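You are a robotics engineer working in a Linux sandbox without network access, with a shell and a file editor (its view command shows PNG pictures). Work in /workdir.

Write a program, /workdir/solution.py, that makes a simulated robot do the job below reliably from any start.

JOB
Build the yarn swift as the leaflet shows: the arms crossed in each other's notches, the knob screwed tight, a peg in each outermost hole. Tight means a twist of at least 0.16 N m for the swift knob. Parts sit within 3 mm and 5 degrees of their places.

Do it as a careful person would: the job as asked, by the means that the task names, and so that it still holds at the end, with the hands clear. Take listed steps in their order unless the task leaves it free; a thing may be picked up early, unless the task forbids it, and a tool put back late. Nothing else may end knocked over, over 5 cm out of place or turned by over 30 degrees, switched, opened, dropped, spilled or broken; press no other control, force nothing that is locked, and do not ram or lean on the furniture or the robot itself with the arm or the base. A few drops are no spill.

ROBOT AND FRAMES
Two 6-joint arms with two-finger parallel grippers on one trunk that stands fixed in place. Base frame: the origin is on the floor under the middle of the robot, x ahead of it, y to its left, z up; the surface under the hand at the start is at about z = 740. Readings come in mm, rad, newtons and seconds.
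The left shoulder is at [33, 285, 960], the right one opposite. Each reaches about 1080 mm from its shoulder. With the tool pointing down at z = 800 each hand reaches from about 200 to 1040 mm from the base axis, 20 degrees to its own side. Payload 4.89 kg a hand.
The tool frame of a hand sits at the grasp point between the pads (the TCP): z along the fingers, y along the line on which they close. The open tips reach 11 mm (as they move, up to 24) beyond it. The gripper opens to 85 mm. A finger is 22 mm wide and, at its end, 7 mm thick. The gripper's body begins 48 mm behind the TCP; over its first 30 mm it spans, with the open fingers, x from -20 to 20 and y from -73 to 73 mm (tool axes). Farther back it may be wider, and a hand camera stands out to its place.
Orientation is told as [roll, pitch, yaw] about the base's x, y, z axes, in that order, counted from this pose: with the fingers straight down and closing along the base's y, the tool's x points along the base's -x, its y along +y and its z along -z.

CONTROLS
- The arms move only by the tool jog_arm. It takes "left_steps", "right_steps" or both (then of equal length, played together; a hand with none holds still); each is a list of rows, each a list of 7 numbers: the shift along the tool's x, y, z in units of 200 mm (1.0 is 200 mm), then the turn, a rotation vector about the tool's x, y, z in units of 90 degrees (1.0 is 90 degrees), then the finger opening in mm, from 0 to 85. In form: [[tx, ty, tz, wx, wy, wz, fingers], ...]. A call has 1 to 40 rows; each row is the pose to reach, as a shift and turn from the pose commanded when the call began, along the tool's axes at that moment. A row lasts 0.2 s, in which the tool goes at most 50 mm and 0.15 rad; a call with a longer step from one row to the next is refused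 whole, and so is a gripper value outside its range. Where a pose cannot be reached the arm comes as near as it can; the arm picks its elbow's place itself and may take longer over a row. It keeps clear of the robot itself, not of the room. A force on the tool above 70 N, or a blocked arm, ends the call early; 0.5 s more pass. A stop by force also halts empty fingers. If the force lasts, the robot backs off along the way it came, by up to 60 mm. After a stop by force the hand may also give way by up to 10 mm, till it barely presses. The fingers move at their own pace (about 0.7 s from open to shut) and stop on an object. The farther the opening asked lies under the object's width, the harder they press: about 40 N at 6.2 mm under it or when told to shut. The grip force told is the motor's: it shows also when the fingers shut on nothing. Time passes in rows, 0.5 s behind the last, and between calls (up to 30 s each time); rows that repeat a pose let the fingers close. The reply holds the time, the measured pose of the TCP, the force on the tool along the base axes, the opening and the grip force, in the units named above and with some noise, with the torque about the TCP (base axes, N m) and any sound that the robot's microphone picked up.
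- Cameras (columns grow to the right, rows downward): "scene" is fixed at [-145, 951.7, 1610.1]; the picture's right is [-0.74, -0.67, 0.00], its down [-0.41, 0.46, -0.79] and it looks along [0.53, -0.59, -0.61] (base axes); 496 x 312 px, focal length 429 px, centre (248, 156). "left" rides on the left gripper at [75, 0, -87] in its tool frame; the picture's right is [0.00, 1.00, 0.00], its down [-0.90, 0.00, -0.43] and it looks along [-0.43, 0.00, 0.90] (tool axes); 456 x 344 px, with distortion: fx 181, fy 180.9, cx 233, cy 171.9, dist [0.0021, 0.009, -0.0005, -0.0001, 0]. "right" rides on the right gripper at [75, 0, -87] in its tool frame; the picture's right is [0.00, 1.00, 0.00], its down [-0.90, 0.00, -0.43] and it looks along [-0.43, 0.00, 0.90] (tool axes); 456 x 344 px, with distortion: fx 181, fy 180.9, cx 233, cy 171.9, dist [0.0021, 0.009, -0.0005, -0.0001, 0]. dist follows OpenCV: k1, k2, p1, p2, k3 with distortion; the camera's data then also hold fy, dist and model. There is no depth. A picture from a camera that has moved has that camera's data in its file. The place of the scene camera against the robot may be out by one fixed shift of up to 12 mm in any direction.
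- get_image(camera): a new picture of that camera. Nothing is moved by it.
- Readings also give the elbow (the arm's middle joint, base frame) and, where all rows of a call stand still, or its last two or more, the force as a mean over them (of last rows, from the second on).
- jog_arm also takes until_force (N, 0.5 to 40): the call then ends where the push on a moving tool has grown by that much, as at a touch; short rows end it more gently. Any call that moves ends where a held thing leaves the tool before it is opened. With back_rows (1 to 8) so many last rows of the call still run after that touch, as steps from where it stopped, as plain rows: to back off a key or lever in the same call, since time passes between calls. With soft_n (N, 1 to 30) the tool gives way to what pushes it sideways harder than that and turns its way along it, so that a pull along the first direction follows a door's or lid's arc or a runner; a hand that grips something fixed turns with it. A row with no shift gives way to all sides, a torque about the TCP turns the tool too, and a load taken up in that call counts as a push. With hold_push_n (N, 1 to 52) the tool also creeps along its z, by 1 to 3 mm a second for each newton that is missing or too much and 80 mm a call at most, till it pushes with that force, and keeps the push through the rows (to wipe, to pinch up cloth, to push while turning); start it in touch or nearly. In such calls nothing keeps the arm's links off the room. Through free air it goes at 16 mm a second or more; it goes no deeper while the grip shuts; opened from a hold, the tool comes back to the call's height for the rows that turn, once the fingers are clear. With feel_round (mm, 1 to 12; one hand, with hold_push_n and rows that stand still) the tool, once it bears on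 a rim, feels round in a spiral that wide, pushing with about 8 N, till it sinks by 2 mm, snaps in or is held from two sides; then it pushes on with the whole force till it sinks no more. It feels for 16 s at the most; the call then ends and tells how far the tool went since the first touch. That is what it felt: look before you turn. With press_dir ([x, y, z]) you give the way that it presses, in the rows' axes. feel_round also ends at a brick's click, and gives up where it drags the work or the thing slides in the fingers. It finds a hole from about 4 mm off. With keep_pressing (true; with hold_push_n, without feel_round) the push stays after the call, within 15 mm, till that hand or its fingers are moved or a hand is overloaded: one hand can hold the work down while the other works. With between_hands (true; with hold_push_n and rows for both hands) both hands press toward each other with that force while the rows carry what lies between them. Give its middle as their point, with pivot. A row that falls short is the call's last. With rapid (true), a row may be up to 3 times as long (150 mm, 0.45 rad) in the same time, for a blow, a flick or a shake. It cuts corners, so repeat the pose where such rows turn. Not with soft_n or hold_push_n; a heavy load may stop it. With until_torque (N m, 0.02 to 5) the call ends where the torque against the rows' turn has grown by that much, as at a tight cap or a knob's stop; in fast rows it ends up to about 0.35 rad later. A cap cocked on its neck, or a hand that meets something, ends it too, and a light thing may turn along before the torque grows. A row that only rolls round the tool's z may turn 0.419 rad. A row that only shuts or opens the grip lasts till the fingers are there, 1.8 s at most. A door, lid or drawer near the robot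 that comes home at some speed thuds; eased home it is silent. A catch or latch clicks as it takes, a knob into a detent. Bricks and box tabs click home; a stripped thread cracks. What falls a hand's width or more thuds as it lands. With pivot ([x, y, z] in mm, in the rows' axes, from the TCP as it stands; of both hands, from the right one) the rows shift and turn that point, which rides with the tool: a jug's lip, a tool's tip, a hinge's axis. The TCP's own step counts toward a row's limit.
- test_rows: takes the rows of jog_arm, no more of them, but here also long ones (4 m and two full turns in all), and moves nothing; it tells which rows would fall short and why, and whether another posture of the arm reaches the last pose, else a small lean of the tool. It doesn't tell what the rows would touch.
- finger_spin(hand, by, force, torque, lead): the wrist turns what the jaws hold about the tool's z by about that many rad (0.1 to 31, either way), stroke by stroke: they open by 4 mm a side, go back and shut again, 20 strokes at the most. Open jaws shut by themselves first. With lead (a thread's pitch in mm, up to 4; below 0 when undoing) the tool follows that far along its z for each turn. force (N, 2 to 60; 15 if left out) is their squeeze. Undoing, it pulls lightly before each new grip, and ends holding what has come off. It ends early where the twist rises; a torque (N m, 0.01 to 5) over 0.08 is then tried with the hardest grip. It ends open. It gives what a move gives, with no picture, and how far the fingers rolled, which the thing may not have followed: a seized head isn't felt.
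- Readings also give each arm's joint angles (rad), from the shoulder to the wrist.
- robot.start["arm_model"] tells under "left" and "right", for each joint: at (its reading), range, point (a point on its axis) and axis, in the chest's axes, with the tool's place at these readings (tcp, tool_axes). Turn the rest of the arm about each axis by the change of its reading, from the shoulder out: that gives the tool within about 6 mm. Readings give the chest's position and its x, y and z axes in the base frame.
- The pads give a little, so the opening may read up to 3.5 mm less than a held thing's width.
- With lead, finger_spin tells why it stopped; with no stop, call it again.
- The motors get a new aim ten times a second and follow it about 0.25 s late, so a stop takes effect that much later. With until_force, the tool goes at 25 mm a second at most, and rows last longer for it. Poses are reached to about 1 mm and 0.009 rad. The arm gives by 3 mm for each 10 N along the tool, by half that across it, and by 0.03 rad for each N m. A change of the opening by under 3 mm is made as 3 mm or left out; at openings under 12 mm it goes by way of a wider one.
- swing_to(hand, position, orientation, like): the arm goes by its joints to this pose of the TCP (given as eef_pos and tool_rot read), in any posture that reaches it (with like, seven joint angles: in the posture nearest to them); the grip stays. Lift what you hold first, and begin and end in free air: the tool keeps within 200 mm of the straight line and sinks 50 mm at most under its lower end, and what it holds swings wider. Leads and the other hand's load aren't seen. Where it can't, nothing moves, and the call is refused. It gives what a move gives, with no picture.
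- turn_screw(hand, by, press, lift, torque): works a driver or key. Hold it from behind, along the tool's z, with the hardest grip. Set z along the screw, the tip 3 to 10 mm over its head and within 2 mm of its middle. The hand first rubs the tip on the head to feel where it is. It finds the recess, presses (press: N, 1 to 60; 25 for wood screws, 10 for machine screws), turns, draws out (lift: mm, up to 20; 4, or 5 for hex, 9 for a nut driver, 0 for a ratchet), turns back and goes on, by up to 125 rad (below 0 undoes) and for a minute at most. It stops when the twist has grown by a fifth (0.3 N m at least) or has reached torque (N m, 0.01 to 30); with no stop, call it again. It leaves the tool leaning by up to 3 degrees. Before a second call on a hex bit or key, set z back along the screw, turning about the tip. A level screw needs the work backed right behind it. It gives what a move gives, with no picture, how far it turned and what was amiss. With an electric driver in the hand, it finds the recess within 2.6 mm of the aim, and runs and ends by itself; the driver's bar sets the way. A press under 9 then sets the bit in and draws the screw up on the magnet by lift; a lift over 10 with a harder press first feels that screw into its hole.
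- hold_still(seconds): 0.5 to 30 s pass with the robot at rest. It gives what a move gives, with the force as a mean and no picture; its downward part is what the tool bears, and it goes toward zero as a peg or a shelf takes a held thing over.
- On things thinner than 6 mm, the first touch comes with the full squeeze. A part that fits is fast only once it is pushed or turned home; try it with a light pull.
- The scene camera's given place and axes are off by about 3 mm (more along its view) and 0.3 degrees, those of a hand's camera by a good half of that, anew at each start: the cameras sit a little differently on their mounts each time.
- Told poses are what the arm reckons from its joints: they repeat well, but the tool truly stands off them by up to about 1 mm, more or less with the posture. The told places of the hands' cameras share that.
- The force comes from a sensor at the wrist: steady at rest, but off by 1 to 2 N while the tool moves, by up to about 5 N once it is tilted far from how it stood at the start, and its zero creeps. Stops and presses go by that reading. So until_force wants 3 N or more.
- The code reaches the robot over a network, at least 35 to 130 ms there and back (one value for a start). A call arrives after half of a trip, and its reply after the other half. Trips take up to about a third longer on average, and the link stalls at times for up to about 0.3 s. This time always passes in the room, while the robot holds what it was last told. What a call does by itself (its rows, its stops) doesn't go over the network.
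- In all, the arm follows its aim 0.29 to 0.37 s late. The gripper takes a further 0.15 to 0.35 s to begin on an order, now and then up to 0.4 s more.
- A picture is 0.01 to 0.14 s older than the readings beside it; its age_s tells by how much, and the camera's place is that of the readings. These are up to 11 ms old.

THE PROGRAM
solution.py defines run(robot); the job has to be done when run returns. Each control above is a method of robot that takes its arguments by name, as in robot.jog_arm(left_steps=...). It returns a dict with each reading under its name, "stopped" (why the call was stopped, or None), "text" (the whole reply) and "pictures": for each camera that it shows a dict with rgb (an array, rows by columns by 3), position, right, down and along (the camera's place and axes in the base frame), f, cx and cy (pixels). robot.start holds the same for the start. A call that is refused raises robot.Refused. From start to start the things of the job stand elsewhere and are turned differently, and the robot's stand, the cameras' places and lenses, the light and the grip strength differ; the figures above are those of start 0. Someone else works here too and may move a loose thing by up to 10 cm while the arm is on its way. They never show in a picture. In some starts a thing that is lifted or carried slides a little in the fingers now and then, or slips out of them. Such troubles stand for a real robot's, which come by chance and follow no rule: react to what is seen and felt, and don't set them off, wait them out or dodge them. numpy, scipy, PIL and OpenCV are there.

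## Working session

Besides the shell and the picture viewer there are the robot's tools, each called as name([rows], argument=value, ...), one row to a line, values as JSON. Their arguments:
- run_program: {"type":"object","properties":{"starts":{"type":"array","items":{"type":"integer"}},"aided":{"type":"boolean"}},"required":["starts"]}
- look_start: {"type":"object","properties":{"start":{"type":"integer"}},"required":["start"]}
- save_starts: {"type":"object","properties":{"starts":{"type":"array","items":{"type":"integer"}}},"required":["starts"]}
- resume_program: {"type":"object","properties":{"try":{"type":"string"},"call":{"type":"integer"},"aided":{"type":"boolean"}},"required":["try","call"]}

Start 0 reads:
t: 0.0
left_eef_pos: [527.1, 192.4, 1033.1]
left_tool_rot: [0.0, 0.0, 0.0]
left_ft_force: [0.0, 0.0, 0.0]
left_torque: [0.0, 0.0, 0.0]
left_opening: 85.2
left_finger_force: 0.0
left_joint angles: [0.192, 0.059, 0.0, 1.794, 1.854, 1.571, 0.194]
left_elbow: [84.0, 408.1, 1384.0]
right_eef_pos: [701.7, -391.1, 1028.7]
right_tool_rot: [0.0, -0.002, 0.002]
right_ft_force: [0.0, 0.0, 0.0]
right_torque: [0.0, 0.0, 0.0]
right_opening: 85.2
right_finger_force: 0.0
right_joint angles: [-0.164, 0.351, 0.0, 1.447, 1.801, 1.571, -0.166]
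right_elbow: [205.0, -437.0, 1359.0]
chest position: [-0.1, -0.0, 959.9]
chest axes: [[1.0, -0.0004, 0.0], [0.0004, 1.0, 0.0], [0.0, 0.0, 1.0]]
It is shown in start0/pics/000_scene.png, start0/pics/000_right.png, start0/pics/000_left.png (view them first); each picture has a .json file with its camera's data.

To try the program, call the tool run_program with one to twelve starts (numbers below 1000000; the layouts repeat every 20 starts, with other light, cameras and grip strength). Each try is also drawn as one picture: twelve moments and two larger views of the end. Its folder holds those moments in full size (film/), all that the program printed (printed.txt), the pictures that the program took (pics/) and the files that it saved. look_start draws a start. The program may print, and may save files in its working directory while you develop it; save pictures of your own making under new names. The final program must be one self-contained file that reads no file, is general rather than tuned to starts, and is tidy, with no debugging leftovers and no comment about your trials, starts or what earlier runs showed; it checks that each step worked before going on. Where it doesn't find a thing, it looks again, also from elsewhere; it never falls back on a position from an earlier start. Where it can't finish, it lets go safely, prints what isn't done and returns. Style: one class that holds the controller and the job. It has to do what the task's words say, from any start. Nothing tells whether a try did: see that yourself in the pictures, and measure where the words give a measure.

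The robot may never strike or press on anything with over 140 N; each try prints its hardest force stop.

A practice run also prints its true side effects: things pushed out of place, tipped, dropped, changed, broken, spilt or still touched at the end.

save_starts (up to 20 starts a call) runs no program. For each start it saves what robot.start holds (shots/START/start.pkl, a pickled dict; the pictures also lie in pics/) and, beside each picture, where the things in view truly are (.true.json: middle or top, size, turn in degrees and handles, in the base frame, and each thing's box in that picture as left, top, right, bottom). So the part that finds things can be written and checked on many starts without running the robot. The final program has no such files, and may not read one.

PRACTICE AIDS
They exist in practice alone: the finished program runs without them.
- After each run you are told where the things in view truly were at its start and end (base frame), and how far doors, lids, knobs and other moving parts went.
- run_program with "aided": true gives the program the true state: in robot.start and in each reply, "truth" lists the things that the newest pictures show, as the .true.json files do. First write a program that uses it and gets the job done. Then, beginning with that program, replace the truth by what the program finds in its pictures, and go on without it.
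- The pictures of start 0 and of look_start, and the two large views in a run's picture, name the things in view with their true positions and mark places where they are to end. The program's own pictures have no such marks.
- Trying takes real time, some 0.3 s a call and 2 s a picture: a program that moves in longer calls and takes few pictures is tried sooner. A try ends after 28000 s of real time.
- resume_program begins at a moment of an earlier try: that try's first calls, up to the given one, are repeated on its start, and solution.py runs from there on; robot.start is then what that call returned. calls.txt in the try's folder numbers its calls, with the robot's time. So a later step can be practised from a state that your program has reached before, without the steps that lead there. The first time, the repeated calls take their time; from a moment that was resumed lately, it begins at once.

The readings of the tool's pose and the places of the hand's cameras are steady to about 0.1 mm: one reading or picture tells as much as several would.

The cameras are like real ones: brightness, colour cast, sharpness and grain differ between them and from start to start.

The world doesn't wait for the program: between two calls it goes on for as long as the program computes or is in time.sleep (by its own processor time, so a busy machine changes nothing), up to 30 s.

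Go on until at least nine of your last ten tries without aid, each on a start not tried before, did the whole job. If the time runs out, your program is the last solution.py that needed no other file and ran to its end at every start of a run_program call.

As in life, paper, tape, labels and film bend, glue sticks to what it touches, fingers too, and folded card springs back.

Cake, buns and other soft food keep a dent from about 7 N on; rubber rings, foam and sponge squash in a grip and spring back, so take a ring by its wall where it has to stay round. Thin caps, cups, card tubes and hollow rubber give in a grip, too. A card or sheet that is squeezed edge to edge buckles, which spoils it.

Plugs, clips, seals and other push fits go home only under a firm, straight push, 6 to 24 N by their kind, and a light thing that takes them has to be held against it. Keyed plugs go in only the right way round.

```bash
cd /workdir; ls -laR . | head -50; cat start0/pics/*.json; nproc; python3 -c "import cv2, scipy, numpy; print(cv2.__version__, scipy.__version__, numpy.__version__)"
```

```text
.:
total 16
drwxr-xr-x  4 agent agent 4096 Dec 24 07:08 .
drwxr-xr-x 22 root  root  4096 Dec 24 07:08 ..
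drwxr-xr-x  2 agent agent 4096 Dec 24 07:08 pics
drwxr-xr-x  3 agent agent 4096 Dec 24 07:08 start0

./pics:
total 8
drwxr-xr-x 2 agent agent 4096 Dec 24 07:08 .
drwxr-xr-x 4 agent agent 4096 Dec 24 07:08 ..

./start0:
total 12
drwxr-xr-x 3 agent agent 4096 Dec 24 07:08 .
drwxr-xr-x 4 agent agent 4096 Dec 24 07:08 ..
drwxr-xr-x 2 agent agent 4096 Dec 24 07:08 pics

./start0/pics:
total 676
drwxr-xr-x 2 agent agent   4096 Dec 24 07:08 .
drwxr-xr-x 3 agent agent   4096 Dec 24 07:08 ..
-rw-r--r-- 1 agent agent    270 Jan  1  1970 000_left.json
-rw-r--r-- 1 agent agent 222136 Jan  1  1970 000_left.png
-rw-r--r-- 1 agent agent    271 Jan  1  1970 000_right.json
-rw-r--r-- 1 agent agent 175896 Jan  1  1970 000_right.png
-rw-r--r-- 1 agent agent    195 Jan  1  1970 000_scene.json
-rw-r--r-- 1 agent agent 267420 Jan  1  1970 000_scene.png
{"position": [452.2, 192.9, 1120.6], "right": [-0.001, 1.0, 0.0002], "down": [0.9028, 0.0008, 0.4301], "along": [0.4301, 0.0006, -0.9028], "f": 181.0, "cx": 233.0, "cy": 171.9, "fy": 180.9, "dist": [0.0021, 0.009, -0.0005, -0.0001, 0], "model": "radial", "age_s": 0.107}{"position": [626.0, -390.4, 1115.7], "right": [-0.0023, 1.0, -0.0008], "down": [0.902, 0.0024, 0.4316], "along": [0.4316, 0.0003, -0.902], "f": 181.0, "cx": 233.0, "cy": 171.9, "fy": 180.9, "dist": [0.0021, 0.009, -0.0005, -0.0001, 0], "model": "radial", "age_s": 0.094}{"position": [-145.0, 951.7, 1610.1], "right": [-0.7441, -0.668, 0.0], "down": [-0.4105, 0.4573, -0.7889], "along": [0.527, -0.587, -0.6146], "f": 428.6, "cx": 248.0, "cy": 156.0, "age_s": 0.089}2
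4.12.0 1.16.1 2.3.5
```

View /workdir/start0/pics/000_scene.png

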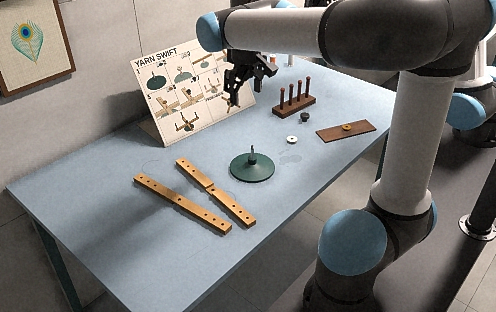

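View /workdir/start0/pics/000_right.png

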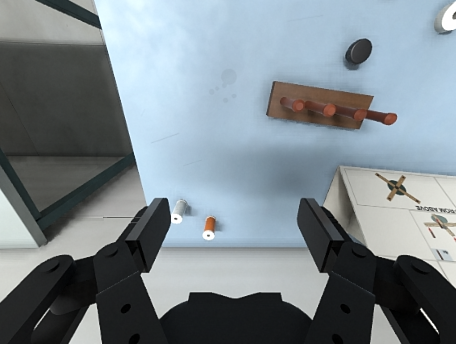

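View /workdir/start0/pics/000_left.png

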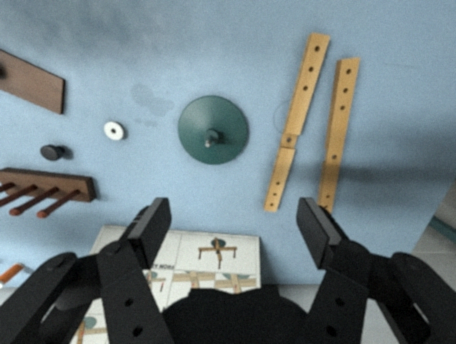

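look_start(start=0)

```text
t: 0.0
left_eef_pos: [527.1, 192.4, 1033.1]
left_tool_rot: [0.0, 0.0, 0.0]
left_ft_force: [0.0, 0.0, 0.0]
left_torque: [0.0, 0.0, 0.0]
left_opening: 85.2
left_finger_force: 0.0
left_joint angles: [0.192, 0.059, 0.0, 1.794, 1.854, 1.571, 0.194]
left_elbow: [84.0, 408.1, 1384.0]
right_eef_pos: [701.7, -391.1, 1028.7]
right_tool_rot: [0.0, -0.002, 0.002]
right_ft_force: [0.0, 0.0, 0.0]
right_torque: [0.0, 0.0, 0.0]
right_opening: 85.2
right_finger_force: 0.0
right_joint angles: [-0.164, 0.351, 0.0, 1.447, 1.801, 1.571, -0.166]
right_elbow: [205.0, -437.0, 1359.0]
chest position: [-0.1, -0.0, 959.9]
chest axes: [[1.0, -0.0004, 0.0], [0.0004, 1.0, 0.0], [0.0, 0.0, 1.0]]
pictures: runs/001_start0/pics/000_scene.png, runs/001_start0/pics/000_right.png, runs/001_start0/pics/000_left.png
```

save_starts(starts=[0,1,2,3,4,5,6,7,8,9,10,11,12,13,14,15,16,17,18,19])

```text
shots/0: start.pkl, 
shots/1: start.pkl, pics/000_scene.true.json, pics/000_right.true.json, pics/000_left.true.json
shots/2: start.pkl, 
shots/3: start.pkl, pics/000_scene.true.json, pics/000_right.true.json, pics/000_left.true.json
shots/4: start.pkl, pics/000_scene.true.json, pics/000_right.true.json, pics/000_left.true.json
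shots/5: start.pkl, pics/000_scene.true.json, pics/000_right.true.json, pics/000_left.true.json
shots/6: start.pkl, 
shots/7: start.pkl, 
shots/8: start.pkl, pics/000_scene.true.json, pics/000_right.true.json, pics/000_left.true.json
shots/9: start.pkl, pics/000_scene.true.json, pics/000_right.true.json, pics/000_left.true.json
shots/10: start.pkl, pics/000_scene.true.json, pics/000_right.true.json, pics/000_left.true.json
shots/11: start.pkl, pics/000_scene.true.json, pics/000_right.true.json, pics/000_left.true.json
shots/12: start.pkl, pics/000_scene.true.json, pics/000_right.true.json, pics/000_left.true.json
shots/13: start.pkl, pics/000_scene.true.json, pics/000_right.true.json, pics/000_left.true.json
shots/14: start.pkl, pics/000_scene.true.json, pics/000_right.true.json, pics/000_left.true.json
shots/15: start.pkl, pics/000_scene.true.json, pics/000_right.true.json, pics/000_left.true.json
shots/16: start.pkl, pics/000_scene.true.json, pics/000_right.true.json, pics/000_left.true.json
shots/17: start.pkl, pics/000_scene.true.json, pics/000_right.true.json, pics/000_left.true.json
shots/18: start.pkl, 
shots/19: start.pkl, 
```

```bash
cd /workdir; ls -R shots/0 shots/1 runs; cat shots/1/pics/000_scene.true.json; echo; cat shots/1/pics/000_left.true.json; python3 -c "
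import pickle
d=pickle.load(open('shots/1/start.pkl','rb'))
for k,v in d.items():
    if k!='pictures': print(k,v)
print({k:list(v.keys()) for k,v in d['pictures'].items()})
"
```

```text
runs:
001_start0

runs/001_start0:
pics

runs/001_start0/pics:
000_left.json
000_left.png
000_right.json
000_right.png
000_scene.json
000_scene.png

shots/0:
pics
start.pkl

shots/0/pics:
000_left.json
000_left.png
000_right.json
000_right.png
000_scene.json
000_scene.png

shots/1:
pics
start.pkl

shots/1/pics:
000_left.json
000_left.png
000_left.true.json
000_right.json
000_right.png
000_right.true.json
000_scene.json
000_scene.png
000_scene.true.json
{"time_s": 0.0, "things": [{"name": "swift foot", "centre": [564.0, 131.0, 786.0], "size": [144.0, 144.0, 93.0], "yaw": -5.0, "tilt": 0, "foot_top_z": [740.0, 833.0], "box": [244, 113, 283, 149]}, {"name": "bearing bush", "centre": [437.0, 61.0, 746.0], "size": [36.0, 36.0, 12.0], "yaw": 120.0, "tilt": 0, "foot_top_z": [740.0, 752.0], "box": [240, 158, 250, 169]}, {"name": "swift arm", "centre": [534.0, 371.0, 749.0], "size": [360.0, 30.0, 18.0], "yaw": 3.0, "tilt": 0, "foot_top_z": [740.0, 758.0], "box": [181, 59, 262, 115]}, {"name": "swift arm", "centre": [604.0, 472.0, 749.0], "size": [360.0, 30.0, 18.0], "yaw": 2.0, "tilt": 180, "foot_top_z": [740.0, 758.0], "box": [183, 35, 263, 86]}, {"name": "brass washer", "centre": [474.0, -194.0, 758.0], "size": [32.0, 32.0, 5.0], "yaw": -89.0, "tilt": 0, "foot_top_z": [756.0, 761.0], "box": [291, 213, 301, 223]}, {"name": "yarn peg", "centre": [608.0, -30.0, 799.0], "size": [17.0, 17.0, 104.0], "yaw": -103.0, "tilt": 0, "foot_top_z": [747.0, 851.0], "box": [298, 147, 306, 160]}, {"name": "yarn peg", "centre": [597.0, -74.0, 799.0], "size": [17.0, 17.0, 104.0], "yaw": -103.0, "tilt": 0, "foot_top_z":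 [747.0, 851.0], "box": [303, 159, 312, 171]}, {"name": "yarn peg", "centre": [587.0, -118.0, 799.0], "size": [17.0, 17.0, 104.0], "yaw": -103.0, "tilt": 0, "foot_top_z": [747.0, 851.0], "box": [308, 171, 317, 183]}, {"name": "yarn peg", "centre": [577.0, -162.0, 799.0], "size": [17.0, 17.0, 104.0], "yaw": -103.0, "tilt": 0, "foot_top_z": [747.0, 851.0], "box": [313, 184, 323, 195]}, {"name": "swift knob", "centre": [470.0, -395.0, 754.0], "size": [34.0, 34.0, 28.0], "yaw": 39.0, "tilt": 0, "foot_top_z": [740.0, 768.0], "box": [327, 267, 339, 279]}, {"name": "fittings board", "centre": [474.0, -194.0, 748.0], "size": [210.0, 70.0, 16.0], "yaw": -89.0, "tilt": 0, "foot_top_z": [740.0, 756.0], "box": [269, 188, 323, 252]}, {"name": "yarn peg block", "centre": [592.0, -96.0, 751.0], "size": [180.0, 60.0, 23.0], "yaw": -103.0, "tilt": 0, "foot_top_z": [740.0, 763.0], "box": [289, 151, 326, 204]}]}
{"time_s": 0.0, "things": [{"name": "swift foot", "centre": [564.0, 131.0, 786.0], "size": [144.0, 144.0, 93.0], "yaw": -5.0, "tilt": 0, "foot_top_z": [740.0, 833.0], "box": [148, 121, 205, 174]}, {"name": "bearing bush", "centre": [437.0, 61.0, 746.0], "size": [36.0, 36.0, 12.0], "yaw": 120.0, "tilt": 0, "foot_top_z": [740.0, 752.0], "box": [130, 88, 148, 106]}, {"name": "swift arm", "centre": [534.0, 371.0, 749.0], "size": [360.0, 30.0, 18.0], "yaw": 3.0, "tilt": 0, "foot_top_z": [740.0, 758.0], "box": [263, 53, 281, 200]}, {"name": "swift arm", "centre": [604.0, 472.0, 749.0], "size": [360.0, 30.0, 18.0], "yaw": 2.0, "tilt": 180, "foot_top_z": [740.0, 758.0], "box": [293, 90, 324, 206]}, {"name": "brass washer", "centre": [474.0, -194.0, 758.0], "size": [32.0, 32.0, 5.0], "yaw": -89.0, "tilt": 0, "foot_top_z": [756.0, 761.0], "box": [17, 105, 37, 121]}, {"name": "yarn peg", "centre":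 [608.0, -30.0, 799.0], "size": [17.0, 17.0, 104.0], "yaw": -103.0, "tilt": 0, "foot_top_z": [747.0, 851.0], "box": [89, 165, 119, 186]}, {"name": "yarn peg", "centre": [597.0, -74.0, 799.0], "size": [17.0, 17.0, 104.0], "yaw": -103.0, "tilt": 0, "foot_top_z": [747.0, 851.0], "box": [67, 161, 101, 182]}, {"name": "yarn peg", "centre": [587.0, -118.0, 799.0], "size": [17.0, 17.0, 104.0], "yaw": -103.0, "tilt": 0, "foot_top_z": [747.0, 851.0], "box": [44, 157, 82, 178]}, {"name": "yarn peg", "centre": [577.0, -162.0, 799.0], "size": [17.0, 17.0, 104.0], "yaw": -103.0, "tilt": 0, "foot_top_z": [747.0, 851.0], "box": [19, 153, 63, 173]}, {"name": "swift knob", "centre": [470.0, -395.0, 754.0], "size": [34.0, 34.0, 28.0], "yaw": 39.0, "tilt": 0, "foot_top_z": [740.0, 768.0]}, {"name": "fittings board", "centre": [474.0, -194.0, 748.0], "size": [210.0, 70.0, 16.0], "yaw": -89.0, "tilt": 0, "foot_top_z": [740.0, 756.0], "box": [-3, 95, 86, 129]}, {"name": "yarn peg block", "centre": [592.0, -96.0, 751.0], "size": [180.0, 60.0, 23.0], "yaw": -103.0, "tilt": 0, "foot_top_z": [740.0, 763.0], "box": [47, 140, 129, 179]}]}stopped None
text t: 0.0
left_eef_pos: [487.5, 276.7, 1107.3]
left_tool_rot: [0.0, -0.002, -0.002]
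left_ft_force: [0.0, 0.0, 0.0]
left_torque: [0.0, 0.0, 0.0]
left_opening: 85.1
left_finger_force: 0.1
left_joint angles: [0.021, -0.143, 0.0, 1.794, 1.653, 1.571, 0.019]
left_elbow: [-1.0, 414.0, 1380.9]
right_eef_pos: [563.1, -259.5, 1103.1]
right_tool_rot: [0.002, -0.002, -0.002]
right_ft_force: [0.0, 0.0, 0.0]
right_torque: [0.0, 0.0, 0.0]
right_opening: 85.1
right_finger_force: 0.0
right_joint angles: [0.052, 0.047, 0.0, 1.625, 1.674, 1.569, 0.052]
right_elbow: [80.0, -411.9, 1384.8]
chest position: [-0.1, 0.1, 959.9]
chest axes: [[1.0, -0.0004, 0.0], [0.0004, 1.0, 0.0], [0.0, 0.0, 1.0]]
t 0.0
left_eef_pos [487.5, 276.7, 1107.3]
left_tool_rot [0.0, -0.002, -0.002]
left_ft_force [0.0, 0.0, 0.0]
left_torque [0.0, 0.0, 0.0]
left_opening 85.1
left_finger_force 0.1
left_joint angles [0.021, -0.143, 0.0, 1.794, 1.653, 1.571, 0.019]
left_elbow [-1.0, 414.0, 1380.9]
right_eef_pos [563.1, -259.5, 1103.1]
right_tool_rot [0.002, -0.002, -0.002]
right_ft_force [0.0, 0.0, 0.0]
right_torque [0.0, 0.0, 0.0]
right_opening 85.1
right_finger_force 0.0
right_joint angles [0.052, 0.047, 0.0, 1.625, 1.674, 1.569, 0.052]
right_elbow [80.0, -411.9, 1384.8]
chest position [-0.1, 0.1, 959.9]
chest axes [[1.0, -0.0004, 0.0], [0.0004, 1.0, 0.0], [0.0, 0.0, 1.0]]
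arm_model {'left': {'at': [0.02112, -0.14312, 0.0, 1.7942, 1.65213, 1.5708, 0.01937], 'range': [[-2.96706, 2.96706], [-1.65806, 1.95477], [0.0, 0.0], [0.03491, 2.86234], [-1.15192, 4.76475], [-2.96706, 2.96706], [-3.05433, 3.05433]], 'point': [[60.0, 420.0, 0.0], [57.1, 282.0, 0.0], [57.1, 282.0, 0.0], [-0.8, 414.3, 420.7], [389.9, 406.0, 389.2], [387.2, 279.1, 389.2], [487.3, 277.0, 289.3]], 'axis': [[0.0, 0.0, -1.0], [0.0211, 0.9998, 0.0], [0.0, 0.0, 0.0], [0.0211, 0.9998, 0.0], [-0.0211, -0.9998, 0.0], [0.9998, -0.0211, 0.001], [-0.001, 0.0001, 1.0]], 'slides': [False, False, False, False, False, False, False], 'tcp': [487.4, 276.9, 147.3], 'tool_axes': [[-1.0, 0.0017, -0.001], [0.0017, 1.0, -0.0001], [0.001, -0.0001, -1.0]]}, 'right': {'at': [0.05201, 0.04782, 0.0, 1.62438, 1.67429, 1.56957, 0.05306], 'range': [[-2.96706, 2.96706], [-1.65806, 1.95477], [0.0, 0.0], [0.03491, 2.86234], [-1.15192, 4.76475], [-2.96706, 2.96706], [-3.05433, 3.05433]], 'point': [[60.0, -420.0, 0.0], [52.8, -282.2, 0.0], [52.8, -282.2, 0.0], [79.9, -412.0, 424.5], [469.4, -391.7, 384.8], [462.8, -264.9, 384.8], [562.9, -259.5, 285.0]], 'axis': [[0.0, 0.0, 1.0], [-0.052, 0.9986, 0.0], [0.0, 0.0, 0.0], [-0.052, 0.9986, 0.0], [0.052, -0.9986, 0.0], [-0.9986, -0.052, -0.0021], [0.002, 0.0014, -1.0]], 'slides': [False, False, False, False, False, False, False], 'tcp': [563.2, -259.3, 143.0], 'tool_axes': [[-1.0, 0.0011, -0.002], [0.0011, 1.0, 0.0014], [0.002, 0.0014, -1.0]]}}
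{'scene': ['position', 'right', 'down', 'along', 'f', 'cx', 'cy', 'age_s', 'rgb'], 'right': ['position', 'right', 'down', 'along', 'f', 'cx', 'cy', 'fy', 'dist', 'model', 'age_s', 'rgb'], 'left': ['position', 'right', 'down', 'along', 'f', 'cx', 'cy', 'fy', 'dist', 'model', 'age_s', 'rgb']}
```

View /workdir/runs/001_start0/pics/000_scene.png

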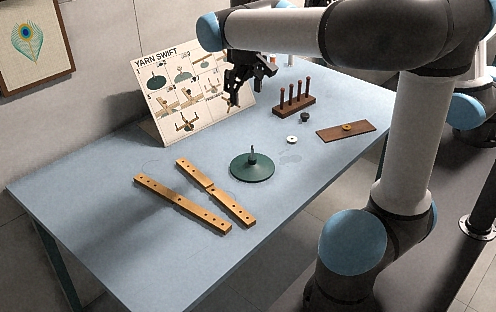

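```bash
cd /workdir; mkdir -p dev; cat > dev/mont.py <<'E'
import cv2, numpy as np, sys
def mont(files, cols, out, scale=1.0):
    ims=[cv2.imread(f) for f in files]
    h=max(i.shape[0] for i in ims); w=max(i.shape[1] for i in ims)
    rows=(len(ims)+cols-1)//cols
    M=np.zeros((rows*h,cols*w,3),np.uint8)
    for k,i in enumerate(ims):
        r,c=divmod(k,cols); M[r*h:r*h+i.shape[0],c*w:c*w+i.shape[1]]=i
        cv2.putText(M,files[k].replace('/pics','').replace('.png','')[-22:],(c*w+3,r*h+14),0,0.5,(0,0,255),1)
    if scale!=1: M=cv2.resize(M,None,fx=scale,fy=scale,interpolation=cv2.INTER_CUBIC)
    cv2.imwrite(out,M)
if __name__=='__main__':
    mont(sys.argv[4:],int(sys.argv[2]),sys.argv[1],float(sys.argv[3]))
E
python3 dev/mont.py dev/m1.png 4 1 $(for i in $(seq 0 19); do echo shots/$i/pics/000_scene.png; done)
python3 -c "
import cv2
i=cv2.imread('start0/pics/000_scene.png')
cv2.imwrite('dev/a.png',cv2.resize(i[30:250,110:390],None,fx=5,fy=5,interpolation=cv2.INTER_CUBIC))"
```

```text
(no output)
```

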